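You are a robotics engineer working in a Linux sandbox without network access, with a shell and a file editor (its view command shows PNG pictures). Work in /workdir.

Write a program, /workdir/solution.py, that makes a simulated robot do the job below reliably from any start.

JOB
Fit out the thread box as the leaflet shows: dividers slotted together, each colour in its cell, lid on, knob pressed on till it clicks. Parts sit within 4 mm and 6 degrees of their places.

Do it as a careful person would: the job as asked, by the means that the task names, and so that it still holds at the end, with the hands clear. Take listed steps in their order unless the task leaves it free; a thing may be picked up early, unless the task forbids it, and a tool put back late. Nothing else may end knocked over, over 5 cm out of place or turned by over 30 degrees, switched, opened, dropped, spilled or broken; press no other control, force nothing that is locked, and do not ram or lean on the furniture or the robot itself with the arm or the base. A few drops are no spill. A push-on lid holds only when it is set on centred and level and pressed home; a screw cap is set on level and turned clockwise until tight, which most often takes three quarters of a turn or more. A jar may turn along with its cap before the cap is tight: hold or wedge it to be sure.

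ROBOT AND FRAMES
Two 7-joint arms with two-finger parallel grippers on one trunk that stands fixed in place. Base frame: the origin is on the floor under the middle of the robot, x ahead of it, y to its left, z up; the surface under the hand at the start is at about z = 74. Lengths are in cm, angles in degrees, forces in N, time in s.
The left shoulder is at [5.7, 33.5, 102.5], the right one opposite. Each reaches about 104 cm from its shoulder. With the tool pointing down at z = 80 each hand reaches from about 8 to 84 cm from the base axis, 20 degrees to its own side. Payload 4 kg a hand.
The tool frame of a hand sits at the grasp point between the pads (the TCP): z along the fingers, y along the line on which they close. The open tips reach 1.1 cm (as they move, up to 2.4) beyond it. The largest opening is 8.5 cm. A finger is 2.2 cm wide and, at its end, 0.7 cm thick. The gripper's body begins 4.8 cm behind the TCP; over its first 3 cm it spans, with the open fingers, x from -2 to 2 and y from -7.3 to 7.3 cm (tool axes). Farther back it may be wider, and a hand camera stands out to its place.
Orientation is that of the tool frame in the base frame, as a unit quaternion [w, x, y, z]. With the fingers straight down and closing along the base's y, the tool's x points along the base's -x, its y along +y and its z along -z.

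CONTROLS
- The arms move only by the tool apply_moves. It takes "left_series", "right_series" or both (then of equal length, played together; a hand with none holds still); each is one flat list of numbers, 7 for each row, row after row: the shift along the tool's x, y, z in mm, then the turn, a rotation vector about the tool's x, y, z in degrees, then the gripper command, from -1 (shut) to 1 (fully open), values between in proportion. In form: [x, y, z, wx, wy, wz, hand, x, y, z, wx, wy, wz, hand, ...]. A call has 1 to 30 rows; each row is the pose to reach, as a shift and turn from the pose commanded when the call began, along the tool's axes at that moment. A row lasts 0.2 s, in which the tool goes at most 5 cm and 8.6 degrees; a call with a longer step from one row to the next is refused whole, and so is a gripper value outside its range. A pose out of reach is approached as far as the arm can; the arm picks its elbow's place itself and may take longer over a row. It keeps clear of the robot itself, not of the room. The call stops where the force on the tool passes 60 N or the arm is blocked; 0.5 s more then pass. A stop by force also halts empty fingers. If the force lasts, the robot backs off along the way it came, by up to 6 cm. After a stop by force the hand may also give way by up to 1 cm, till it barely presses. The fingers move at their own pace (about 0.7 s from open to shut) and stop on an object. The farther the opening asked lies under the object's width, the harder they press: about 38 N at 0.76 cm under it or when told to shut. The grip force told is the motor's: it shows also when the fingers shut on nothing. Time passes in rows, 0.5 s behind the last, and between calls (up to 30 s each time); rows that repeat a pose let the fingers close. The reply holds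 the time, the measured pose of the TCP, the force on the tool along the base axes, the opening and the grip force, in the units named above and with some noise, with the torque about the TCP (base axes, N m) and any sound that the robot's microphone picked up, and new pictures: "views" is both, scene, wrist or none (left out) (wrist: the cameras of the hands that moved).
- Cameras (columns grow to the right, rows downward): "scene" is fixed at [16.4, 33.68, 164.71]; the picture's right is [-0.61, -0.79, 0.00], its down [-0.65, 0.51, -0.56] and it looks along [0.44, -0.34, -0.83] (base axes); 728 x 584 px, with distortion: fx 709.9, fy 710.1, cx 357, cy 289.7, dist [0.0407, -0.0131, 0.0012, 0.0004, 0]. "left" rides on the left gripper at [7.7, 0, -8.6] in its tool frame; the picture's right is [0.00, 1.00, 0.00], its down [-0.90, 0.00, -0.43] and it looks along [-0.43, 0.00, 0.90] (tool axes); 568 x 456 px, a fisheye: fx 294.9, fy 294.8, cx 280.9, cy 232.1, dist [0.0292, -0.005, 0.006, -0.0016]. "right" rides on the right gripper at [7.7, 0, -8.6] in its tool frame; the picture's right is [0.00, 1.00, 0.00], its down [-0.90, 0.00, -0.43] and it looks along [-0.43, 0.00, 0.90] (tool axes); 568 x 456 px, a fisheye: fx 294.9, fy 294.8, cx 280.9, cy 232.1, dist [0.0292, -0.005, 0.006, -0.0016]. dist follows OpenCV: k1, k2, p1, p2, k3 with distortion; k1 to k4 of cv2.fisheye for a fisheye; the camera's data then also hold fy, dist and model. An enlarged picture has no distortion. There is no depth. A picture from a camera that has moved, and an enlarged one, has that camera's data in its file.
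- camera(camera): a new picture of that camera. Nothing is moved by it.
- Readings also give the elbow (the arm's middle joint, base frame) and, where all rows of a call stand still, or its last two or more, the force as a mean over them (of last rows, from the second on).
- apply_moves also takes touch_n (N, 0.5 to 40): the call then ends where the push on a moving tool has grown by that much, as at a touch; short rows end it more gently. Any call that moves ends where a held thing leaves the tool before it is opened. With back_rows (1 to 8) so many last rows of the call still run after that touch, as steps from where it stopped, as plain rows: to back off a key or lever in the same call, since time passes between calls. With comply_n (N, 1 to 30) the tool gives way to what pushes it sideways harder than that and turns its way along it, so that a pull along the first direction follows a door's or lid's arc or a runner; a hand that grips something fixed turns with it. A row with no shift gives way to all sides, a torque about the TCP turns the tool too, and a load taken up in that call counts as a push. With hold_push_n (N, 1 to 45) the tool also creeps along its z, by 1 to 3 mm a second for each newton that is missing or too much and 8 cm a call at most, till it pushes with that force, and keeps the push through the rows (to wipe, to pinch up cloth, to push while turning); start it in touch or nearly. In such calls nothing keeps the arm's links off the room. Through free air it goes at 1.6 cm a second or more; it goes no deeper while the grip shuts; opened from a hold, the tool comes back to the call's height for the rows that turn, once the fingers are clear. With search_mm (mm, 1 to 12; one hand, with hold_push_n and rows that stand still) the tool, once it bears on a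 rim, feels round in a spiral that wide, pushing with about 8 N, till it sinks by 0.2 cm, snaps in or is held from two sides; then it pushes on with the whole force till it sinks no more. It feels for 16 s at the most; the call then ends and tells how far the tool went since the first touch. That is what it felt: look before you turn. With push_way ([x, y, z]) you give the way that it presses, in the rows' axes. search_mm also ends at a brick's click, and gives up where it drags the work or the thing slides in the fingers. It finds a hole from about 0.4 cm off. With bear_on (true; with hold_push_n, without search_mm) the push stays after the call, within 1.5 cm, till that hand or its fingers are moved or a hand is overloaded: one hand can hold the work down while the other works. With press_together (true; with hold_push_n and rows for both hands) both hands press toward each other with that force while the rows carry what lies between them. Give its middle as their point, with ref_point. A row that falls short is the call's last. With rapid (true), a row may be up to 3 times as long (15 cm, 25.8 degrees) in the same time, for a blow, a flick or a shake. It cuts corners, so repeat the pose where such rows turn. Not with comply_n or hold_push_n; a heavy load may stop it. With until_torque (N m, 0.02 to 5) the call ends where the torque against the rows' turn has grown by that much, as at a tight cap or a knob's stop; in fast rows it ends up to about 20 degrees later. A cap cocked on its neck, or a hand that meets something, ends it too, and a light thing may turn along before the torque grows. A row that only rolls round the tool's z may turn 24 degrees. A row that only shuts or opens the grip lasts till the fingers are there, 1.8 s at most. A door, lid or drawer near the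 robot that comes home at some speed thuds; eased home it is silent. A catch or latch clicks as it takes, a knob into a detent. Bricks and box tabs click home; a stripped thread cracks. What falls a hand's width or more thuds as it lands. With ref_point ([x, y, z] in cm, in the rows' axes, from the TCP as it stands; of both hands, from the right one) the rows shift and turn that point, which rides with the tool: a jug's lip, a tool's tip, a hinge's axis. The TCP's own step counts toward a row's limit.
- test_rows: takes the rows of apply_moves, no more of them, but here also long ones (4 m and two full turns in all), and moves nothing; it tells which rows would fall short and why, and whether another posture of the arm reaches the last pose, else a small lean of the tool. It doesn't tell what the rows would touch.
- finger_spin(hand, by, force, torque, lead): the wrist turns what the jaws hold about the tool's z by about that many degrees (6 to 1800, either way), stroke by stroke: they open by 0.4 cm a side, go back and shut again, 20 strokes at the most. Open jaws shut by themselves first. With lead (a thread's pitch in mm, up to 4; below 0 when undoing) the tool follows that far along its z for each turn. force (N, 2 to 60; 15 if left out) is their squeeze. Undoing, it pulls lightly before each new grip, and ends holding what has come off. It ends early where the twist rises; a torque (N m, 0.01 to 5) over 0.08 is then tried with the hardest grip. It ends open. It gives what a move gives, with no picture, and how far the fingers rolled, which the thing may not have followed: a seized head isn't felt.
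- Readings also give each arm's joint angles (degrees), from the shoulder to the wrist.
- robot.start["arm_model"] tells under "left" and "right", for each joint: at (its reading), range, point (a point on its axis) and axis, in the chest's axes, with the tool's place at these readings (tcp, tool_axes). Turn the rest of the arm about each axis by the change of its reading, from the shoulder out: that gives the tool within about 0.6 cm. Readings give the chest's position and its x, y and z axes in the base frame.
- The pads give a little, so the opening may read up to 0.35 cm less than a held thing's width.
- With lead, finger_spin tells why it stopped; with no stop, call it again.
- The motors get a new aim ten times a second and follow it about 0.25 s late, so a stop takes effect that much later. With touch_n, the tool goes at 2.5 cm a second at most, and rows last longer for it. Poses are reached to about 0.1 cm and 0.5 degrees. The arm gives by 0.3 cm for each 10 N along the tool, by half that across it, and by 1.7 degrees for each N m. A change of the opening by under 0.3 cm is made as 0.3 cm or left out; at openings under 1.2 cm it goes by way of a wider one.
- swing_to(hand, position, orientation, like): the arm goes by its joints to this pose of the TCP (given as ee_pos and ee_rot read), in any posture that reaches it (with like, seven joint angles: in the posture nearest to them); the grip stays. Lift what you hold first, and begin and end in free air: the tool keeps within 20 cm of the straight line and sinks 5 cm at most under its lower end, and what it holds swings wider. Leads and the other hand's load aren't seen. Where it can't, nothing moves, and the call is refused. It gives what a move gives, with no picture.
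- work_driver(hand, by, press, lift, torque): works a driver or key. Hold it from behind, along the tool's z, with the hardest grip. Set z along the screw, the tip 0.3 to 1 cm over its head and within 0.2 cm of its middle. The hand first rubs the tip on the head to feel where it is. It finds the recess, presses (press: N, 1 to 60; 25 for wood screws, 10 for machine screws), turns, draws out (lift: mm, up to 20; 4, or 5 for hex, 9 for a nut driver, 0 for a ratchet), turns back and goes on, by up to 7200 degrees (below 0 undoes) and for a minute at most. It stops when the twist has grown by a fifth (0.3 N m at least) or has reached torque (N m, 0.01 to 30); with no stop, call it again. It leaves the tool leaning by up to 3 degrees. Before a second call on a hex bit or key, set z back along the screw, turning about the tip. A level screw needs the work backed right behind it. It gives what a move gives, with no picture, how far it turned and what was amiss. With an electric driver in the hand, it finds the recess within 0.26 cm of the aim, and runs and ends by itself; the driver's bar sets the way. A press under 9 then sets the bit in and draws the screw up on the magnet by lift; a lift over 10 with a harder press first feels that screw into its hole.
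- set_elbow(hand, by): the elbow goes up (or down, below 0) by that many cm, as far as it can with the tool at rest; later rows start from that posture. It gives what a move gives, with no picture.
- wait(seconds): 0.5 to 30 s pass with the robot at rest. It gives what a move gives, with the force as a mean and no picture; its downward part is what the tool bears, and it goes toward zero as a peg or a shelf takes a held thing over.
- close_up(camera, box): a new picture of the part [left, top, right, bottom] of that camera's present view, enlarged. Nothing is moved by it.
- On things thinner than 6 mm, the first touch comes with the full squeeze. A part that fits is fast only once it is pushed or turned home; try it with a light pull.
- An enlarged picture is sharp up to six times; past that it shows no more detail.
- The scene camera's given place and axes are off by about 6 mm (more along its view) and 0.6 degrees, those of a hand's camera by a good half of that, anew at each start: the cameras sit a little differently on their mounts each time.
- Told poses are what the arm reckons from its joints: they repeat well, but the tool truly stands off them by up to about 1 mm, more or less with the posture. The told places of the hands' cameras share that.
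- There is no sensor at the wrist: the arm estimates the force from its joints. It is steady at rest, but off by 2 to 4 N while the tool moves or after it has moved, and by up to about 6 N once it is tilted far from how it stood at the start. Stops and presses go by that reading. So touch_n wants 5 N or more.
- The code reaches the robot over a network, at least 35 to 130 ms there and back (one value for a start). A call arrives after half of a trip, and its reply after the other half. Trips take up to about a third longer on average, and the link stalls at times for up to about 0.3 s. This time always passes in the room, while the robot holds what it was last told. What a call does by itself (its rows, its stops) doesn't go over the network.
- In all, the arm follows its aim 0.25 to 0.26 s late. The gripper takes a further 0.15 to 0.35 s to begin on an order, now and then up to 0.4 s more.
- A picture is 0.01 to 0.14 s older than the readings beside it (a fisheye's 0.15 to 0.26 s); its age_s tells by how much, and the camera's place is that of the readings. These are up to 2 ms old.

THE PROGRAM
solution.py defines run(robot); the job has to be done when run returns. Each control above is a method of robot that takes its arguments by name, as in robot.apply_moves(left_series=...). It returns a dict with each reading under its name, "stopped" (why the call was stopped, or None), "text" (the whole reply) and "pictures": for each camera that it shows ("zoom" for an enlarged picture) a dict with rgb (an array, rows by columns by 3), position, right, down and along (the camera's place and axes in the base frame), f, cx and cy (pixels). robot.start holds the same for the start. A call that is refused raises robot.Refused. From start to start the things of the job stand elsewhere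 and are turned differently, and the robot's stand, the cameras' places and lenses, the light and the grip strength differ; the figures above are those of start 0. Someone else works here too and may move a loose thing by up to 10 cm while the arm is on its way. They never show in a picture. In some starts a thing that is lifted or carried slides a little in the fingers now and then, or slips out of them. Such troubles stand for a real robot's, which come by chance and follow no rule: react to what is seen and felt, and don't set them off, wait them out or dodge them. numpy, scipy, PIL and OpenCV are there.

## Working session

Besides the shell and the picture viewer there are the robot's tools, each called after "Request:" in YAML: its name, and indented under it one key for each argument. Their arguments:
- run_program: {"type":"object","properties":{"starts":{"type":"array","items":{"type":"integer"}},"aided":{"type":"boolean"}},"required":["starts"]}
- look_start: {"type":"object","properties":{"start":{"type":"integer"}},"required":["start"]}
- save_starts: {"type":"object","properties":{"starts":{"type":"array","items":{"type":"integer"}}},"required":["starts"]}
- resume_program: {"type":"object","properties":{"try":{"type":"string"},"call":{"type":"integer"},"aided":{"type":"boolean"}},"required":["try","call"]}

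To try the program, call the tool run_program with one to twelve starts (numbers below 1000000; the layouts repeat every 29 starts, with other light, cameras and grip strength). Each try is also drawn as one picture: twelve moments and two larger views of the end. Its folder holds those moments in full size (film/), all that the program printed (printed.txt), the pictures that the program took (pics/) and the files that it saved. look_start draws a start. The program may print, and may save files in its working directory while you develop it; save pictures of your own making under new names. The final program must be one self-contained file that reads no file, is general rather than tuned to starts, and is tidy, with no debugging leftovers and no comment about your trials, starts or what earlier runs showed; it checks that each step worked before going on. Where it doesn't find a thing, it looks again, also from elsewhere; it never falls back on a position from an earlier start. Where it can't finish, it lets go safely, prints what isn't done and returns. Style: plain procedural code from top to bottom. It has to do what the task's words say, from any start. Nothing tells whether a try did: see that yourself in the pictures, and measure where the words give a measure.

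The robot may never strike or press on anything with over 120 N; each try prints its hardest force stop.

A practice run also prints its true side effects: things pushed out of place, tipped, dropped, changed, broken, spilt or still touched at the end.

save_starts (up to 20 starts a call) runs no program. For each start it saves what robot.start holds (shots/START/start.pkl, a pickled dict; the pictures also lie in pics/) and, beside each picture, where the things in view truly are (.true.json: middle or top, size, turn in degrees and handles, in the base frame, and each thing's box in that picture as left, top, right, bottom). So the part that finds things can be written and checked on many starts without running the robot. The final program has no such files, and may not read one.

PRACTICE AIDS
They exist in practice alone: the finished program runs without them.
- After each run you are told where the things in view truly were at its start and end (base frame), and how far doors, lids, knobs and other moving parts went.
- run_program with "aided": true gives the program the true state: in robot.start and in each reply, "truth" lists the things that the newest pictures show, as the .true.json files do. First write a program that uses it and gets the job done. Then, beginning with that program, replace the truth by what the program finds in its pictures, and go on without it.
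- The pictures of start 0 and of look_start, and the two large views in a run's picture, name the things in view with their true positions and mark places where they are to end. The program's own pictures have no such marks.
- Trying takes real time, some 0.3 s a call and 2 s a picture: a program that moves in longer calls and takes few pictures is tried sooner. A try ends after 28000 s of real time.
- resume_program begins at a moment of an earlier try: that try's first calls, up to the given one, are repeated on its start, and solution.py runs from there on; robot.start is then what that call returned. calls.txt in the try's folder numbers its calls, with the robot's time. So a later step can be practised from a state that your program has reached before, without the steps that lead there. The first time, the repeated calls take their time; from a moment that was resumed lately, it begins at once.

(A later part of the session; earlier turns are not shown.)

```bash
cd /workdir && cat src/d_vision.py
```

```text
# ---------------------------------------------------------------- pictures

def edge_field(rgb):
    """Per pixel, a complex number: twice the direction across the edge there, and how clear that is (0 to 1)."""
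    logs = np.log(cv2.GaussianBlur(rgb, (0, 0), 0.8) + 15)
    slope = ((cv2.Sobel(logs, -1, 1, 0) + 1j * cv2.Sobel(logs, -1, 0, 1)) ** 2).sum(-1) / 64
    return slope / (abs(slope) + cv2.GaussianBlur(abs(slope), (0, 0), 2.5) + 0.035 ** 2)


def lens_of(data):
    return dict(focal=np.array([data["f"], data.get("fy", data["f"])]), middle=np.array([data["cx"], data["cy"]]),
                bend=data.get("dist"), size=np.array(data["rgb"].shape[1::-1]))


def picture_from(data, hand):
    """A hand camera's picture, with the camera's pose and what the hands hid when it was taken."""
    rgb = data["rgb"].astype(np.float32)
    told = frame(carry(tool(hand), LENS[:3, 3]), np.stack([data["right"], data["down"], data["along"]], 1))
    hands = placed(finger_solids(gap(hand)), tool(hand)) + placed(hand_solids(gap(OTHER[hand])), tool(OTHER[hand]))
    return dict(lens_of(data), hand=hand, told=told, camera=told @ state["mount"][hand], hands=hands,
                rgb=rgb, field=edge_field(rgb))


def eye_of(picture):
    return picture["camera"][:3, 3]


def project(picture, points):
    points = carry(inverse(picture["camera"]), points)
    off = np.linalg.norm(points[..., :2], axis=-1, keepdims=True) + 1e-9
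    angle = np.minimum(np.arctan2(off, points[..., 2:]), 1.3)
    bent = np.tan(angle) if picture["bend"] is None else angle * np.polyval([*picture["bend"][::-1], 1], angle ** 2)
    return points[..., :2] * bent / off * picture["focal"] + picture["middle"]


def sample(image, pixels):
    spots = pixels.astype(np.float32).reshape(len(pixels), -1, 2)
    values = cv2.remap(image, spots, None, cv2.INTER_LINEAR, borderMode=cv2.BORDER_REPLICATE)
    return values.reshape(pixels.shape[:-1] + image.shape[2:])


def in_view(picture, points):
    pixels = project(picture, points)
    ahead = unit(points - eye_of(picture)) @ picture["camera"][:3, 2] > 0.52
    return ahead & (pixels > 4).all(-1) & (pixels < picture["size"] - 5).all(-1)


def seen(picture, points, solids=()):
    """Which points the picture shows, given the hands in front of it and these solids."""
    shown = in_view(picture, points)
    for blockers, margin in ((picture["hands"], 0.2), (solids, -0.04)):
        if len(blockers) and shown.any():
            shown[shown] = ~hidden(blockers, eye_of(picture), points[shown], margin)
    return shown


def seen_edges(picture, thing, others):
    edges = edges_of(thing, eye_of(picture))
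    near = [other for other in others if other is not thing and np.linalg.norm(place(other) - place(thing)) < 22]
    return edges[seen(picture, edges[:, :3], solids_of([thing] + near))]


def across(picture, edges):
    """Pixel places of edge samples, and the unit normals of the edges there."""
    pixels = project(picture, edges[..., :3])
    along = unit(project(picture, edges[..., :3] + 0.02 * edges[..., 3:]) - pixels)
    return pixels, np.stack([-along[..., 1], along[..., 0]], -1)


def agreement(picture, pixels, normals):
    """How clearly the picture shows edges with these normals at these pixels (-1 to 1)."""
    column, row = np.moveaxis(np.clip(np.rint(pixels), 0, picture["size"] - 1).astype(int), -1, 0)
    return (picture["field"][row, column] * (normals[..., 0] - 1j * normals[..., 1]) ** 2).real


def best_shift(picture, pixels, normals, reach):
    """The shift of all these edge samples together, by up to reach pixels, that suits the picture best."""
    steps = np.arange(-round(reach), round(reach) + 1)
    shifts = grid(steps, steps)
    merit = agreement(picture, pixels + shifts[:, None], normals).mean(1)
    return shifts[np.argmax(merit * (1 - 0.15 * (shifts ** 2).sum(1) / (reach + 1) ** 2))]


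def nearest_edges(picture, pixels, normals, reach):
    """For each sample: the offset along its normal to the likeliest edge, and how clear that edge is (0 to 1)."""
    offsets = np.arange(-reach - 1.5, reach + 1.6, 0.5)
    spots = pixels[:, None] + offsets[:, None] * normals[:, None]
    along = np.stack([normals[:, 1], -normals[:, 0]], -1)[:, None]
    colours = sum(sample(picture["rgb"], spots + k * along) for k in (-1.5, -0.5, 0.5, 1.5)) / 4
    slope = np.linalg.norm(colours[:, 3:] + colours[:, 2:-1] - colours[:, 1:-2] - colours[:, :-3], axis=-1) / 2
    offsets = offsets[:-3] + 0.75
    contrast = slope / (colours.mean((1, 2))[:, None] + 40)
    peak = (slope[:, 1:-1] >= slope[:, :-2]) & (slope[:, 1:-1] > slope[:, 2:])
    merit = peak * np.sqrt(contrast[:, 1:-1]) * np.exp(-(offsets[1:-1] / reach) ** 2)
    rows, best = np.arange(len(pixels)), merit.argmax(1) + 1
    before, at, after = slope[rows, best - 1], slope[rows, best], slope[rows, best + 1]
    fine = np.clip(0.25 * (after - before) / (2 * at - before - after + 1e-6), -0.25, 0.25)
    clear = contrast[rows, best] ** 2
    return offsets[best] + fine, peak.any(1) * clear / (clear + 0.06 ** 2)


# ---------------------------------------------------------------- fitting things to pictures
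# A thing is a dict: its kind, its pose, and how far that pose may be off ("play": three shifts and
# three turns, along the base's axes or along the thing's "axes").

def place(thing):
    return thing["pose"][:3, 3]


def edge_equations(picture, thing, others, search):
    """Edge points of a thing, how each moves across its edge per cm (pixels), its offset (pixels) and its weight."""
    edges = seen_edges(picture, thing, others)
    if len(edges) < 12:
        return None
    points, (pixels, normals) = edges[:, :3], across(picture, edges)
    scale = picture["focal"][0] / np.linalg.norm(points.mean(0) - eye_of(picture))
    shift = best_shift(picture, pixels, normals, search * scale) if search else np.zeros(2)
    offsets, weights = nearest_edges(picture, pixels + shift, normals, round(np.clip(0.14 * scale, 2, 4)))
    weights *= 0.2 + np.clip(agreement(picture, pixels + shift + offsets[:, None] * normals, normals), 0, 1)
    slopes = np.stack([((project(picture, points + 0.01 * axis) - pixels) * normals).sum(1) / 0.01 for axis in (X, Y, Z)], 1)
    return points, slopes, offsets + normals @ shift, weights


def levers(points, slopes, origin, axes):
    return np.hstack([slopes @ axes, np.radians(np.cross(points - origin, slopes)) @ axes])


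def fit(things, pictures, others=(), searches=(0.5, 0, 0), free=()):
    """Adjust the things' poses, and the cameras of the hands named as free, till edges and pictures agree."""
    first, cameras = [thing["pose"] for thing in things], [picture["camera"] for picture in pictures]
    play = np.concatenate([thing["play"] for thing in things] + [MOUNT_PLAY * (1 if hand in free else 1e-5) for hand in SIDE])
    total, column = np.zeros((len(things) + 2, 6)), dict(zip(SIDE, (-2, -1)))
    for search in searches:
        rows, offsets, weights = [], [], []
        for picture, (i, thing) in itertools.product(pictures, enumerate(things)):
            found = edge_equations(picture, thing, [*things, *others], search)
            if found:
                camera, row = picture["camera"], np.zeros((len(found[0]), *total.shape))
                row[:, i] = levers(*found[:2], place(thing), thing.get("axes", np.eye(3)))
                row[:, column[picture["hand"]]] = -levers(*found[:2], camera[:3, 3], camera[:3, :3])
                rows.append(row.reshape(len(row), -1) * play)
                offsets.append(found[2])
                weights.append(found[3])
        if not rows:
            return
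        rows, offsets, weights = np.vstack(rows), np.concatenate(offsets), np.concatenate(weights)
        step = np.zeros(len(play))
        for width in (8, 3, 1.5, 1) if search else (1.5, 1, 0.7):
            weighed = rows.T * (0.5 * weights / (1 + ((offsets - rows @ step) / width) ** 2))
            step = np.linalg.solve(weighed @ rows + np.eye(len(play)), weighed @ offsets - total.ravel() / play)
        total += (step * play).reshape(-1, 6)
        for thing, pose, change in zip(things, first, total):
            axes = thing.get("axes", np.eye(3))
            thing["pose"] = frame(pose[:3, 3] + axes @ change[:3], turn(axes @ change[3:]) @ pose[:3, :3])
        for picture, camera in zip(pictures, cameras):
            picture["camera"] = nudged(camera, total[column[picture["hand"]]])


def evidence(thing, pictures, others=()):
    """How well the pictures show the thing's edges where they should be: about 0 for nothing, 0.5 for a clear sight."""
    marks = [agreement(picture, *across(picture, seen_edges(picture, thing, others))) for picture in pictures]
    marks = np.concatenate(marks)
    return marks.sum() / (len(marks) + 20)


def best_fit(thing, pictures, others, searches, free=()):
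    """A fitted copy of the thing; a divider is also tried shifted along its length, where little else would draw it."""
    trials = [dict(thing, pose=thing["pose"] @ frame(along * X)) for along in (0, -1.3, 1.3, -2.6, 2.6)]
    trials = trials if thing["kind"] == "divider" else trials[:1]
    for trial in trials:
        fit([trial], pictures, others, searches, free)
    return max(trials, key=lambda trial: evidence(trial, pictures, others) + 0.02 * (trial is trials[0]))


def plane_field(pictures, low, high, z, step):
    """The edges that the pictures agree on in a level plane, as in edge_field; rows run along y, columns along x."""
    xs, ys = (np.arange(a + 1.5 * step, b, 4 * step) for a, b in zip(low, high))
    points = grid(ys, xs, [z])[:, [1, 0, 2]]
    total, count = 0, 0.6
    for picture in pictures:
        steep = np.clip(unit(eye_of(picture) - points)[:, 2] - 0.5, 0, 0.4) / 0.4
        layers = np.column_stack([project(picture, points), steep * seen(picture, points)])
        layers = cv2.resize(layers.reshape(len(ys), len(xs), 3).astype(np.float32), None, fx=4, fy=4)
        total = total + layers[..., 2] * edge_field(sample(picture["rgb"], layers[..., :2]))
        count = count + layers[..., 2]
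    return total / count


def scan(pictures, low, high, z, outline, yaws, step=0.15, blur=1.0):
    """Where a flat outline shows in a level plane: a list of (x, y, yaw), the best first."""
    field = plane_field(pictures, low, high, z, step)
    layers = [cv2.GaussianBlur(part.astype(np.float32), (0, 0), blur) for part in (field.real, field.imag)]
    half = int(np.linalg.norm(outline[:, :2], axis=1).max() / step) + 2
    merits = []
    for yaw in yaws:
        R = turn(Z * yaw)
        (column, row, _), along = np.rint(R @ outline[:, :3].T / step).astype(int) + half, R @ outline[:, 3:].T
        kernel = np.zeros((2 * half + 1,) * 2, np.complex64)
        np.add.at(kernel, (row, column), -(along[0] + 1j * along[1]) ** 2 / len(outline))
        merits.append(sum(cv2.filter2D(layer, -1, np.ascontiguousarray(part), borderType=cv2.BORDER_CONSTANT)
                          for layer, part in zip(layers, (kernel.real, kernel.imag))))
    merit, which = np.max(merits, 0), np.argmax(merits, 0)
    rows, columns = np.nonzero((merit == cv2.dilate(merit, np.ones((round(2 / step),) * 2))) & (merit > 0.07))
    peaks = sorted(zip(-merit[rows, columns], rows, columns))
    return [(low[0] + column * step, low[1] + row * step, yaws[which[row, column]]) for _, row, column in peaks]
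```

```bash
cd /workdir && cat src/g_look.py
```

```text
# ---------------------------------------------------------------- getting about and looking

VIEWS = [((60, 12, 108), -80, 0), ((42, 10, 106), 0, 25), ((64, 8, 108), -20, 25),       # the left camera's place, yaw and pitch
         ((70, 32, 108), 0, 25), ((46, 38, 108), 0, 25), ((58, 32, 108), 75, 15)]
ROUND_VIEWS = [(-19, 0, 25), (-5, 18, 25), (13, 10, 25), (13, -10, 25), (-5, -18, 25)]      # a camera's places round a spot
VIEW_SHIFTS = [(0, 0, 0), (-3, 4, -4), (3, -3, -3)]


def is_held(thing):
    return bool(state["load"]) and state["load"]["thing"] is thing


def aloft(hand, T):
    """T, shifted till the hand and its load pass over everything and keep off the wall."""
    points, load = hand_points(round(state["opening"][hand], 1)), state["load"]
    if load and load["hand"] == hand:
        points = np.vstack([points, carry(load["hold"], SHAPES[load["thing"]["kind"]]["edges"][:, :3])])
    tops = [heights(thing).max() for thing in state["things"].values() if not is_held(thing)]
    tops.append(TABLE + (7.2 if "lid" in state["things"] else 17))      # a lid that isn't known may lean on the box
    bounds = (-np.inf, state["wall"] + 1.5, max(tops) + 1.4)
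    return shifted(T, np.maximum(bounds - carry(T, points).min(0), 0))


def forget(name):
    state["last_seen"][name] = place(state["things"].pop(name))


def holds(hand, width):
    return 0.45 * width < gap(hand) < width + 0.3 and state["reply"][hand + "_grasp_force"] > 3


def expect_free(stopped):
    load = state["load"]
    if load and ("left the tool" in (state["reply"].get("stopped") or "") or not holds(load["hand"], load["width"])):
        state["load"] = None
        forget(load["name"])
        raise Setback(f"the {load['name']} slipped out of the fingers")
    if stopped:
        raise Setback(stopped)


def rise(hand):
    clear = aloft(hand, tool(hand))
    if clear[2, 3] > tool(hand)[2, 3] + 0.3:
        expect_free(move(hand, clear, step=1.5))


def travel(hand, goal):
    """Rise clear of everything and go to the pose goal, or to just above it in a posture that suits the way down."""
    rise(hand)
    high = aloft(hand, goal)
    if np.allclose(high, tool(hand), atol=[0.02, 0.02, 0.02, 0.3]) and high[2, 3] < goal[2, 3] + 0.1:
        return
    down = [shifted(high, -depth * Z) for depth in np.linspace(0, high[2, 3] - goal[2, 3], 4)]
    for _ in range(5):
        way = [aloft(hand, T) for T in way_to(hand, high, 4.0)] + [high]
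        count = steer_elbow(hand, way + down)
        part = way[:min(count if count > len(way) else max(count - 2, 0), 30)]
        expect_free(part and send(hand, part))
        if count == len(way + down) and len(part) == len(way):
            return
    like = posture(hand, high)[0]
    if like is None:
        raise Setback(f"the {hand} arm can't get where it should")
    expect_free(move(hand, shifted(tool(hand), 6 * Z)))
    expect_free(swing(hand, shifted(high, 6 * Z), like))
    expect_free(move(hand, high))


def open_wide(hand):
    rise(hand)
    if state["opening"][hand] < 8.5:
        set_opening(hand, 8.5)


def parking(hand):
    return frame((44, 31 * SIDE[hand], 102), aim(0))


def park():
    for hand in sorted(SIDE, key=lambda hand: tool(hand)[2, 3]):
        travel(hand, parking(hand))


def photo(hand, target=None, span=15):
    """A picture by the hand's camera; with a target, an enlarged one that spans so far round that."""
    lens = dict(state["lens"][hand], camera=tool(hand) @ LENS)
    if target is not None:
        half = span * lens["focal"] / np.linalg.norm(target - eye_of(lens))
        corners = np.clip(project(lens, target) + [-half, half], 0, lens["size"] - 1).astype(int)
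        if np.ptp(corners, axis=0).min() > 60:
            return picture_from(call("close_up", camera=hand, box=corners.ravel().tolist())["pictures"]["zoom"], hand)
    return picture_from(call("camera", camera=hand)["pictures"][hand], hand)


def watch_box(hand):
    """Take the idle hand out of the way, to where its camera sees the box and what is held over it from the side."""
    box = place(state["things"]["box"])
    pose = viewpoint(hand, box + (-20, 29 * SIDE[hand], 30), box + 8 * Z, alone=True)
    open_wide(hand)
    travel(hand, parking(hand) if pose is None else pose)


def look_from(eyes, target):
    """Pictures of the target from those of the eyes that the hand on its side can reach."""
    hand, pictures = near_hand(np.mean([target, *eyes], 0)), []
    watch_box(OTHER[hand])
    open_wide(hand)
    for eye in eyes:
        pose = viewpoint(hand, eye, target) if eye[0] < 82 else None
        if pose is not None:
            travel(hand, pose)
            pictures.append(photo(hand))
    return pictures


def near_hand(point):
    return "left" if point[1] > place(state["things"]["box"])[1] else "right"


def survey(shift):
    """Pictures of the whole table, by the hands that are free."""
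    pictures = []
    park()
    for hand, side in SIDE.items():
        if not (state["load"] and state["load"]["hand"] == hand):
            open_wide(hand)
            for eye, yaw, pitch in VIEWS:
                R = aim(side * yaw, pitch)
                travel(hand, frame(np.add(eye, shift) * (1, side, 1) - R @ LENS[:3, 3], R))
                pictures.append(photo(hand))
            travel(hand, parking(hand))
    return pictures


def contents():
    """The things in and on the box."""
    into_box = inverse(state["things"]["box"]["pose"])
    return {name: thing for name, thing in state["things"].items()
            if name != "box" and not is_held(thing) and abs(carry(into_box, place(thing))[:2]).max() < 8}


def lid_over_box():
    things = state["things"]
    return "lid" in things and abs(carry(inverse(things["box"]["pose"]), place(things["lid"]))[:2]).max() < 18


def move_box(pose):
    """Note a new pose of the base; the box and all that it holds go along."""
    change = pose @ inverse(state["things"][base_name()]["pose"])
    for thing in [state["things"]["box"], *contents().values()]:
        thing["pose"] = change @ thing["pose"]


def refit(name, pictures, play=None, free=()):
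    """Bring what is known of a thing's pose up to date; False if the pictures don't show it there."""
    thing = state["things"][name]
    others = others_than(thing)
    trial = best_fit(dict(thing, play=thing["play"] if play is None else play), pictures, others, (0.7, 0.25, 0, 0), free)
    if evidence(trial, pictures, others) < 0.8 * CLEAR[thing["kind"]]:
        return False
    settle(trial)
    if name == base_name():
        move_box(trial["pose"])
    thing.update(trial)
    return True


def confirm(name, pictures):
    """See where a thing has ended: in its place, if the pictures bear that out about as well as any pose near it."""
    thing = state["things"][name]
    others = others_than(thing)
    there = dict(thing, pose=nearest_pose(places_of(name), thing["pose"]), play=RESTING / 4)
    fit([there], pictures, others, (0.2, 0, 0))
    found = refit(name, pictures, UPRIGHT)
    if evidence(there, pictures, others) < max(0.8 * CLEAR[thing["kind"]], found * evidence(thing, pictures, others) - 0.06):
        return found
    thing.update(there, play=RESTING)
    return True


def find_box_again(pictures):
    """Look for a box that has been shifted."""
    things, base = state["things"], base_name()
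    state["things"] = {}
    search([base], pictures, *AREA, [TABLE + 2 * (base == "lid")])
    found, state["things"] = state["things"].get(base), things
    if not found:
        raise Setback("the box is not to be seen")
    move_box(nearest_pose([found["pose"] @ frame(R=turn(Z * spin)) for spin in range(0, 360, 90)], things[base]["pose"]))


def first_look(pictures):
    things = state["things"]
    calibrate(pictures)
    if "box" not in things:
        raise Setback("the box is not to be seen")
    search(NAMES, pictures, *AREA, GROUNDS)
    map_ground(pictures)
    racked = [things[name]["pose"] for name in DIVIDERS if name in things and stands(things[name])]
    state["rails"] = [solid for T in racked for solid in placed([RAILS], frame(T[:3, 3], turn(Z * heading(T[:3, 0]))))]
    for pair in (DIVIDERS[:2], DIVIDERS[2:]):
        if all(name in things for name in pair):
            things.update(zip(pair, sorted((things[name] for name in pair), key=lambda thing: place(thing)[0])))


def recheck(names, pictures):
    """Forget those of these things that the pictures don't show, and take up again the steps that have come undone."""
    for name in names:
        if not (confirm if name in state["done"] else refit)(name, pictures):
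            forget(name)
        if name in state["done"] and not (name in state["things"] and in_place(name)):
            state["done"].remove(name)


def look_round(spot, shift=(0, 0, 0)):
    """Pictures of the table round a spot, from all sides; round a far spot, more from the near side."""
    middle = np.append(spot[:2], TABLE + 2)
    eyes = middle + ROUND_VIEWS + shift
    eyes[:, 0] = np.minimum(eyes[:, 0] - max(eyes[:, 0].max() - 80, 0) / 2, 80)
    return look_from(eyes, middle)


def search_on(holder, names, pictures):
    """Look for things that have fallen into or onto the box or the lid."""
    middle = place(state["things"][holder])
    search(names, pictures, middle[:2] - 12, middle[:2] + 12, floors_at(middle)[len(GROUNDS):])


def take_stock(shift):
    """Survey the table: check the things that are known and look for the others, first where they were last."""
    things, pictures, base = state["things"], survey(shift), base_name()
    if "box" not in things:
        return first_look(pictures)
    if not refit(base, pictures):
        search_on("box", ["lid"], pictures)
        if base == "lid" or not lid_over_box():
            find_box_again(pictures)
    if state["load"]:
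        return
    recheck([name for name in not_done() if name in things], pictures)
    if "lid" in things and not lid_over_box():
        recheck([name for name in state["done"] if name in THREAD], pictures)
    state["contents_checked"] = False
    for name, spot in state["last_seen"].items():
        near = name not in things and look_round(spot, shift)
        if near:
            search([name], near, spot[:2] - 14, spot[:2] + 14, floors_at(spot, 14), [[False, True]])
    for name in [name for name in TOPS if name in things]:
        search_on(name, NAMES, pictures)
    search(NAMES, pictures, *AREA, GROUNDS)


def find_front():
    """Turn the box's frame so that its front is the side with the label."""
    box = state["things"]["box"]
    options = [dict(box, pose=box["pose"] @ frame(R=turn(Z * half))) for half in (0, 180)]
    pictures = []
    for aside in (0, 8, -8):
        for option in options:
            eye, label = carry(option["pose"], [(aside, -25, 24), (0, -9.5, 1)])
            pictures += look_from([eye], label) if eye[0] < 82 else []
        front, back = (max(label_marks(pictures, option), default=0.45) for option in options)
        if abs(front - back) > 0.3:
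            box["pose"], state["front_known"] = options[int(back > front)]["pose"], True
            return
    raise Setback("the box's label is not to be seen")


def inspect(name):
    """Make out how a small or tumbled thing lies, from close by on several sides."""
    things = state["things"]
    pose, middle = things[name]["pose"], place(things[name])
    eyes = [middle + turn(Z * bearing) @ (8, 0, 21) for bearing in (60, 180, 300)]
    pictures = look_from(eyes, middle) if kind_of(name) in ("reel", "knob") else look_round(middle)
    if len(pictures) > 1:
        del things[name]
        floors = [floor for floor in floors_at(middle, 3) if -0.5 < middle[2] - floor < 4]
        search([name], pictures, middle[:2] - 5, middle[:2] + 5, floors, [[True]], [pose])
    if name not in things:
        raise Setback(f"the {name} is no longer where it was")
```

```bash
cd /workdir && cat src/h_job.py
```

```text
# ---------------------------------------------------------------- the job

IN_HAND = np.array([0.4, 0.05, 0.4, 1, 8, 1])            # play of a held thing, along the tool's axes
TOUCH = {"divider": 14, "reel": 8, "lid": 10, "knob": 7}     # force at which a thing counts as set down
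MOST_SETBACKS = 14
THREADING = [(0.08, 4.9, 6), (0.08, 3.4, 6), (0.45, 3.4, 6), (0.45, 2.9, 0), (0.35, 2.5, 0)]   # along, up and tilt


def lower(hand, goal, touch):
    """Go down to the pose goal till something is touched; how far above it the hand has stopped."""
    move(hand, goal, step=0.45, touch_n=touch)
    expect_free(None)
    return tool(hand)[2, 3] - goal[2, 3]


def make_plan(name, aside=False):
    """How to carry the thing on, or just aside; None if neither hand can."""
    thing = state["things"][name]
    hand = near_hand(place(thing))
    for hand in (hand, OTHER[hand]):
        watch_box(OTHER[hand])
        plans = []
        for goals in next_places(name, hand, aside):
            plans.append(plan_carry(hand, thing, goals))
            if plans[-1]["cost"] < 6:
                break
        plan = min(plans, key=lambda plan: plan["cost"])
        if np.isfinite(plan["cost"]):
            return dict(plan, name=name, final=ready(thing) and not aside, by_edges=lies_flat(thing))
    return None


def draw_out(name):
    """Press the shut fingertips on a divider that no grip can take, and draw it into the open."""
    thing = state["things"][name]
    hand, outline = near_hand(place(thing)), carry(thing["pose"], SHAPES["divider"]["edges"][::4, :3])
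    watch_box(OTHER[hand])
    cost, options = pose_costs(hand, thing, 0), []
    far = place(thing)[0] > 77      # then it has to come nearer, over the rack's rails if need be
    obstacles = bulk_of(others_than(thing)) if far else obstacles_to(thing)
    for way in (4 * turn(Z * (heading(thing["pose"][:3, 0]) + quarter)) @ X for quarter in range(0, 360, 90)):
        room = np.array([distance_to(obstacles, outline + share * way) for share in np.arange(1, 7) / 6])
        hindrance = 20 * max(-room.min() - 0.15, 0) - np.minimum(room[-1], 3).mean() + (2 if far else 0.05) * way[0]
        for along, back, yaw, pitch in grid((-5, 0, 5), (0, 0.3), range(0, 360, 30), (0, 20)):
            T = grip_at(carry(thing["pose"], along * X) - back * way + 0.8 * Z, aim(yaw, pitch), 0)
            options.append((hindrance + cost(T, 0) + cost(shifted(T, way), 0) + 0.6 * abs(along) - 5 * back, T, way))
    total, T, way = min(options, key=lambda option: option[0])
    if np.isfinite(total):
        rise(hand)
        set_opening(hand, 0)
        travel(hand, T)
        lower(hand, shifted(T, -2 * Z), 6)
        poses = [tool(hand)] * 5 + way_to(hand, shifted(tool(hand), way), 0.3)
        send(hand, poses, hold_push_n=7, push_way=(-T[2, :3]).tolist(), touch_n=18)
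        rise(hand)


def plan_to_make_room(name):
    """How to carry aside a loose thing that is in the way of this one."""
    things = state["things"]
    outline = carry(things[name]["pose"], SHAPES[kind_of(name)]["edges"][:, :3])
    loose = [other for other in not_done() if other in things and other not in (name, "lid") and not lies_flat(things[other])]
    for distance, other in sorted((distance_to(solids_of([things[other]]), outline).min(), other) for other in loose):
        plan = distance < 5 and make_plan(other, aside=True)
        if plan:
            return plan
    if name in DIVIDERS:
        draw_out(name)
    forget(name)
    raise Setback(f"no hand can get at the {name}")


def grip_pose(plan, above=0.0):
    T = plan["thing"]["pose"] @ plan["grip"]
    return shifted(T, above * (-T[:3, 2] if plan["by_edges"] else upward(plan["thing"])))


def face_view(plan, distance):
    """The grip's pose, shifted to where the camera sees a face of a divider on edge: the upper one, or the nearer."""
    hand, thing = plan["hand"], plan["thing"]
    normal = thing["pose"][:3, 1]
    way = distance * normal * np.sign(normal @ (state["shoulder"][hand] - place(thing) if stands(thing) else Z))
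    return min((shifted(grip_pose(plan), side * way) for side in (1, -1)), key=lambda T: posture(hand, aloft(hand, T))[1] > 8)


def close_in(plan):
    """Bring the open hand over the thing, looking at it twice on the way."""
    hand, name = plan["hand"], plan["name"]
    on_edge, play = name in DIVIDERS and not plan["by_edges"], NEARLY if plan["thing"]["play"] is LOOSE else None
    travel(hand, face_view(plan, 9) if on_edge else grip_pose(plan))
    found = refit(name, [photo(hand)], play)
    if found and on_edge:
        travel(hand, face_view(plan, 4.5))
    elif found:
        found = lower(hand, grip_pose(plan, 2.4), 8) < 0.4
    if not (found and refit(name, [photo(hand)], play)):
        raise Setback(f"the {name} is no longer where it was")
    if on_edge:
        travel(hand, shifted(grip_pose(plan, 2.2), -2.2 * Z))


def take(name, aside=False):
    if name == "knob" or not stands(state["things"][name]):
        inspect(name)
    plan = make_plan(name, aside) or plan_to_make_room(name)
    hand, name, by_edges = plan["hand"], plan["name"], plan["by_edges"]
    state["shunned"].append(grip_pose(plan))      # till it has proved good
    rise(hand)
    set_opening(hand, plan["opening"])
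    close_in(plan)
    sink = 0.3 * (by_edges or name == "lid")
    if lower(hand, grip_pose(plan, 2.2), 8) > 0.4 or lower(hand, grip_pose(plan, -sink), 8) > sink + 0.25:
        raise Setback(f"the fingers met something at the {name}")
    set_opening(hand, abs(plan["hold"][1, 1:3]) @ (0.4, 3.6) - 0.3 if by_edges else 0)      # by its edges, card is held lightly
    if not holds(hand, plan["width"]):
        set_opening(hand, plan["opening"])
        raise Setback(f"the fingers missed the {name}")
    state["shunned"].pop()
    state["load"] = dict(plan, origin=plan["thing"]["pose"])
    rise(hand)


def both_views(hand, base):
    """Pictures by the working hand and by the watching one, whose camera is matched to the other's on the base."""
    target = (place(state["things"][base]) + tool(hand)[:3, 3]) / 2
    pictures = [photo(hand), photo(OTHER[hand], target)]
    expect_free(None)
    if not refit(base, pictures, free=[OTHER[hand]]):
        raise Setback(f"the {base} is no longer where it was")
    return pictures


def refit_hold(pictures):
    """See how the load sits between the fingers now."""
    load = state["load"]
    thing, T = load["thing"], tool(load["hand"])
    others = others_than(thing)
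    trial = best_fit(dict(thing, play=IN_HAND, axes=T[:3, :3]), pictures, others, (0.7, 0.4, 0.2, 0, 0))
    if evidence(trial, pictures, others) > 0.6 * CLEAR[thing["kind"]]:
        thing["pose"], load["hold"] = trial["pose"], inverse(T) @ trial["pose"]


def end_pose(choose):
    """The tool pose that puts the load where it is to go: chosen anew, or turned as little as need be."""
    load = state["load"]
    hand, thing = load["hand"], load["thing"]
    goals = places_of(load["name"]) if load["final"] else load["goals"]
    cost, goal = best_goal(pose_costs(hand, thing, load["width"]), load["hold"], goals, tool(hand)) if choose else (np.inf, None)
    if np.isinf(cost):
        least = min(np.linalg.norm(goal[:3, 3] - place(thing)) for goal in goals)
        goal = nearest_pose([goal for goal in goals if np.linalg.norm(goal[:3, 3] - place(thing)) < least + 1], thing["pose"])
    return goal @ inverse(load["hold"])


def hand_over():
    """Pass a divider that is held by its edges to the other hand, which takes it by its faces."""
    load = state["load"]
    holder, taker, thing = load["hand"], OTHER[load["hand"]], load["thing"]
    travel(taker, parking(taker))
    set_opening(taker, 3)
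    travel(holder, end_pose(True))
    square_grips = [T for T, _, _, cost in face_grips(thing["pose"]) if cost == 0]
    hold = inverse(max(square_grips, key=lambda T: T[0, 0])) @ thing["pose"]      # with the camera ahead
    travel(taker, shifted(thing["pose"] @ inverse(hold) @ frame(-10 * Z), 6 * tool(holder)[:3, 2]))
    refit_hold([photo(holder), photo(taker)])
    grip = thing["pose"] @ inverse(hold)
    expect_free(move(taker, grip @ frame(-4 * Z), step=2) or move(taker, grip, step=0.45, touch_n=8))
    set_opening(taker, 0)
    if not holds(taker, WIDTH["divider"]):
        set_opening(taker, 3)
        move(taker, grip @ frame(-10 * Z), step=2)
        raise Setback(f"the {taker} hand missed the {load['name']}")
    goals = spare_places(thing, [180 * (tilt_of(thing) > 90)])
    final = any(posture(taker, goal @ inverse(hold))[1] < 5 for goal in places_of(load["name"]))
    load.update(hand=taker, hold=hold, width=WIDTH["divider"], by_edges=False, goals=goals, origin=goals[0], final=final)
    set_opening(holder, 5.5)
    expect_free(move(holder, tool(holder) @ frame(-12 * Z), step=2))


def thread_in(hand, end):
    """Put a divider in one end first: that end finds its guide and the wall, and then the other end has room."""
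    goal = end @ state["load"]["hold"]
    levels = [frame(goal[:3, 3], turn(Z * (heading(goal[:3, 0]) + half))) for half in (0, 180)]
    ways = [[level @ frame((along, 0, up), turn(Y * tilt)) @ inverse(level) @ end for along, up, tilt in THREADING]
            for level in levels]
    way = min(ways, key=lambda way: posture(hand, way[0])[1])
    if lower(hand, way[0], 8) > 0.4:
        return False
    poses = [frame(a[:3, 3] + share * (b - a)[:3, 3], turn(share * turn_vector(b[:3, :3] @ a[:3, :3].T)) @ a[:3, :3])
             for a, b in zip(way, way[1:]) for share in np.arange(1, 7) / 6]
    if send(hand, poses, touch_n=TOUCH["divider"]):
        return False
    return lower(hand, shifted(way[-1], -(THREADING[-1][1] + 0.1) * Z), TOUCH["divider"]) < 2


def set_down(hand, end):
    """Lower the load till it stands; False if it is held up on the way."""
    load = state["load"]
    if load["final"] and load["name"] in DIVIDERS:
        return thread_in(hand, end)
    entry = shifted(end, Z * (ENTRY if load["final"] and load["name"] != "knob" else 1.5))
    return lower(hand, entry, 8) < 0.4 and lower(hand, shifted(end, -0.15 * Z), TOUCH[load["thing"]["kind"]]) < 0.5


def press_home(hand, name):
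    """Press a divider down with the shut fingertips, and feel by their height that it is seated."""
    move(hand, shifted(tool(hand), 3.2 * Z), step=1)
    set_opening(hand, 0)
    top = place(state["things"]["box"])[2] + 5.6
    tips = carry(tool(hand), grid((-1.1, 1.1), [0], [tip_reach(0)]))
    seated = shifted(tool(hand), (top - tips[:, 2].min()) * Z)
    for depth in (0.4, 0.9):
        if lower(hand, shifted(seated, -depth * Z), 38) < depth + 0.15:
            return
    raise Setback(f"the {name} does not go right down")


def put():
    """Set the load down, aiming by both cameras, and check where it has ended."""
    load = state["load"]
    hand, name, thing = load["hand"], load["name"], load["thing"]
    watch_box(OTHER[hand])
    state["heard"] = ""
    for attempt in range(5):
        travel(hand, end_pose(True))
        refit_hold(both_views(hand, base_name()) if load["final"] else [photo(hand), photo(OTHER[hand], place(thing))])
        end = end_pose(False)
        near = np.allclose(end[:3, :3], tool(hand)[:3, :3], atol=0.2) and np.allclose(end[:2, 3], tool(hand)[:2, 3], atol=2.5)
        if near and set_down(hand, end):
            break
        state["shunned"] += [end] * (attempt > 1)
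    else:
        raise Setback(f"the {name} does not go down into its place")
    state["load"] = None
    set_opening(hand, gap(hand) + (3 if name == "lid" else 1.1))
    if load["final"] and name in DIVIDERS:
        press_home(hand, name)
    rise(hand)
    if not load["final"]:
        found = refit(name, [photo(hand), photo(OTHER[hand], place(thing))], LOOSE)
    elif name == "lid":
        found = both_views(hand, "lid")
    else:
        found = confirm(name, both_views(hand, base_name()))
    if not found:
        raise Setback(f"the {name} is not where it was set down")


def check_contents():
    """Look into the full box from two sides before it is shut."""
    middle = place(state["things"]["box"]) + 6 * Z
    pictures = look_from([middle + (-7, 7, 22), middle + (-7, -5, 22)], middle)
    if not (pictures and refit("box", pictures)):
        raise Setback("the box is no longer where it was")
    recheck(THREAD, pictures)
    state["contents_checked"] = THREAD.keys() <= set(state["done"])


def press_knob():
    """Press on the knob with the shut fingers till it clicks."""
    top, options = carry(state["things"]["knob"]["pose"], 1.03 * Z), []
    for hand, yaw, pitch in itertools.product(SIDE, SPINS, range(-25, 26, 5)):
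        R = aim(yaw, pitch)
        T = grip_at(top + R @ (0.9 * np.sign(pitch), 0, 0), R, 0)
        options.append((reach_cost(hand, T) + (pitch / 10) ** 2 + 0.2 * np.linalg.norm((T - tool(hand))[:3, 0]), hand, T))
    _, hand, T = min(options, key=lambda option: option[0])
    watch_box(OTHER[hand])
    rise(hand)
    set_opening(hand, 0)
    travel(hand, T)
    lower(hand, shifted(T, -0.3 * Z), 6)
    for force in (27, 34):
        if "snap" not in state["heard"]:
            send(hand, [tool(hand)] * 10, hold_push_n=force, push_way=(-T[2, :3]).tolist())
    move(hand, shifted(tool(hand), 5 * Z), step=1)
    open_wide(hand)
    if not (confirm("knob", both_views(hand, "lid")) and in_place("knob") and "snap" in state["heard"]):
        raise Setback("the knob has not clicked on")


def next_step():
    """Do the next thing that the leaflet asks for."""
    name = not_done()[0]
    if state["load"] and state["load"]["by_edges"]:
        hand_over()
    elif state["load"]:
        put()
    elif not state["front_known"]:
        find_front()
    elif name != "knob" and lid_over_box() and not in_place("lid"):
        state["contents_checked"] = False
        take("lid", aside=True)
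    elif name not in state["things"]:
        raise Setback(f"the {name} is not to be seen")
    elif in_place(name):
        if name == "knob":
            press_knob()
        state["done"].append(name)
    elif name == "lid" and not state["contents_checked"]:
        check_contents()
    else:
        take(name)


def put_back():
    """Set a load that can't be placed down again where it came from."""
    if state["load"]:
        state["load"].update(final=False, goals=[state["load"]["origin"]])
        put()


def let_go():
    """Lower a load that is still held till it touches, and open the fingers."""
    if state["load"]:
        hand = state["load"]["hand"]
        move(hand, shifted(tool(hand), (TABLE - heights(state["load"]["thing"]).min()) * Z), step=0.45, touch_n=7)
        state["load"] = None
        set_opening(hand, gap(hand) + 1.1)


def work(look_anew=True):
    """Go through the leaflet's steps; after a setback, look at everything anew."""
    setbacks = 0
    for _ in range(150):
        if setbacks > MOST_SETBACKS or not not_done():
            return
        try:
            if look_anew:
                take_stock(VIEW_SHIFTS[setbacks % len(VIEW_SHIFTS)])
            look_anew = False
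            next_step()
        except (Setback, state["robot"].Refused) as setback:
            print(f"Setback: {setback}.")
            setbacks, look_anew = setbacks + 1, True


def finish():
    for step in (put_back, let_go, park):
        with contextlib.suppress(Setback, state["robot"].Refused):
            step()
    print("Not done: " + ", ".join(not_done()) + "." if not_done() else "The thread box is fitted out.")


def run(robot):
    start_state(robot)
    for hand in SIDE:
        swing(hand, parking(hand), posture(hand, parking(hand))[0])
    work()
    finish()
```

```bash
cd /workdir && cat w14.py boxerr.py mk.sh; cp final_v2.py solution.py; cat src/a_base.py
```

```text
from vt import *
g=load(*ALL); globals().update(g); np.set_printoptions(precision=2,suppress=True,linewidth=200)
class Rb: start=pickle.load(open('shots/27/start.pkl','rb'))
def restore(run,n):
    R=rec_of(run); r=[r for r in R['rec'] if r['n']>=n][0]; state.update(pickle.loads(r['state']),reply=r['reply'],ground=R['ground'],robot=Rb)
if __name__=='__main__':
    restore('023_start172',696); t=state['things']['knob']; print(t['pose'],state['wall'])
    for n,u in state['things'].items(): print(n,place(u),round(tilt_of(u)),end='; ')
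    print()
    i,j=np.rint(place(t)[:2]-AREA[0]).astype(int); print((state['ground'][i-20:i+8,j-14:j+25]>TABLE).astype(int))
    hand='right'; width,grips=grips_of(t); cost=pose_costs(hand,t,width)
    G=[(e+cost(T,o),T,p,o,reach_cost(hand,T)) for T,p,o,e in grips]; print(len(G),sum(np.isfinite(x[0]) for x in G),sum(np.isfinite(x[4]) for x in G))
    for c,T,p,o,r in sorted(G,key=lambda x:x[0])[:10]: print(round(c,1),T[:3,3],heading(T[:3,0]),np.degrees(np.arcsin(T[2,0])),r)
    for goals in next_places('knob',hand,False):
        print(len(goals),{tuple(q[:3,3].round(1)) for q in goals}); print(plan_carry(hand,t,goals)['cost'])
def step(run,n):
    R=rec_of(run); k=max(k for k in R['steps'] if k<=n); r=[r for r in R['rec'] if r['n']<=k][-1]; state.update(pickle.loads(R['steps'][k]),reply=dict(r['reply']),robot=Rb)
    for h in SIDE:
        x,y,z,w=Rotation.from_matrix(parking(h)[:3,:3]).as_quat(); state['reply'].update({h+'_ee_pos':parking(h)[:3,3],h+'_ee_rot':(w,x,y,z)})
import re,glob,sys,numpy as np
v=lambda s:np.array(s.split(),float); A=[]
for f in sorted(sum((glob.glob(f'runs/{a}_*/trace.txt') for a in sys.argv[1:]),[])):
    for l in open(f):
        m=re.search(r'refit (\[.*?\]) OK ev(\S+) moved(\S+) (box|lid) \[(.*?)\] y(\S+) t\S+ \| err\[(.*?)\] y(\S+)',l)
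        if m and 'OLD' not in l: A.append((np.linalg.norm(v(m[7])[:2]),f[5:17],m[1],m[4],float(m[2]),float(m[3]),v(m[7])))
for k in ('box','lid'):
    E=np.array([a[0] for a in A if a[3]==k]); print(k,len(E),np.percentile(E,[50,90,99,99.7]).round(2),(E>.3).sum())
for a in sorted([a for a in A if a[0]>.28],key=lambda a:a[1:3]): print(round(a[0],2),*a[1:])
#!/bin/bash
cd /workdir; cat src/a_base.py src/b_motion.py src/c_shapes.py src/d_vision.py src/e_find.py src/f_plan.py src/g_look.py src/h_job.py > solution.py
[ "$1" = final ] || cat src/dev_log.py >> solution.py
python3 -m pyflakes solution.py 2>/dev/null | grep -v redefinition; python3 -m py_compile solution.py; wc -l solution.py
"""Fit out the thread box: dividers, nine reels, lid and knob, in the leaflet's order.

Lengths are in cm and angles in degrees; poses are 4 x 4 matrices in the base frame.
Things are found by fitting the edges of their known shapes to hand-camera pictures.
"""
import contextlib
import functools
import itertools

import cv2
import numpy as np
from scipy.optimize import linear_sum_assignment
from scipy.spatial.transform import Rotation

X, Y, Z = np.eye(3)
SIDE = {"left": 1, "right": -1}
TABLE, BOARD = 74.0, 0.6                       # height of the table, thickness of the parts boards
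UPPER_ARM, FOREARM, WRIST = 42.1, 31.4, 30.95
OTHER = {"left": "right", "right": "left"}
NEAREST_WALL = -49                             # a wall stands along the table's right edge; its y till that has been seen
SWIVELS = np.arange(-45.0, 46, 5)              # of the elbow, outward from its highest place

state = {}                                     # robot, newest readings, camera mounts, known things


class Setback(Exception):
    """A step went otherwise than planned: the things have to be looked at anew."""


# ---------------------------------------------------------------- geometry

def turn(vector):
    return Rotation.from_rotvec(np.asarray(vector, float), degrees=True).as_matrix()


def turn_vector(R):
    return Rotation.from_matrix(R).as_rotvec(degrees=True)


def frame(p=(0, 0, 0), R=np.eye(3)):
    T = np.eye(4)
    T[:3, :3], T[:3, 3] = R, p
    return T


def inverse(T):
    return frame(-T[:3, :3].T @ T[:3, 3], T[:3, :3].T)


def carry(T, points):
    return np.asarray(points, float) @ T[:3, :3].T + T[:3, 3]


def nudged(T, step):
    """T shifted and turned along its own axes by the six numbers of step."""
    return T @ frame(step[:3], turn(step[3:]))


def shifted(T, by):
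    return frame(T[:3, 3] + by, T[:3, :3])


def unit(v):
    return v / (np.linalg.norm(v, axis=-1, keepdims=True) + 1e-12)


def wrap(angle, period=360.0):
    return (angle + period / 2) % period - period / 2


def heading(v):
    return np.degrees(np.arctan2(v[1], v[0]))


def angle_between(a, b):
    return np.degrees(np.arccos(np.clip(np.sum(unit(a) * unit(b), -1), -1, 1)))


def angle_about(a, b, axis):
    return np.degrees(np.arctan2(np.sum(np.cross(a, b) * axis, -1), np.sum(a * b, -1)))


def grid(*ranges):
    return np.array(list(itertools.product(*ranges)), float)


def aim(yaw, pitch=0.0, roll=0.0):
    """Fingers down with the camera toward yaw; a positive pitch swings them toward the camera's side."""
    return turn(Z * yaw) @ np.diag([1.0, -1, -1]) @ turn(X * roll) @ turn(Y * pitch)


LENS = frame((7.7, 0, -8.6), np.array([[0, 1, 0], [-0.9028, 0, -0.43], [-0.43, 0, 0.9028]]).T)   # camera in the tool frame
MOUNT_PLAY = np.array([0.3, 0.3, 0.4, 0.4, 0.4, 0.4])
```

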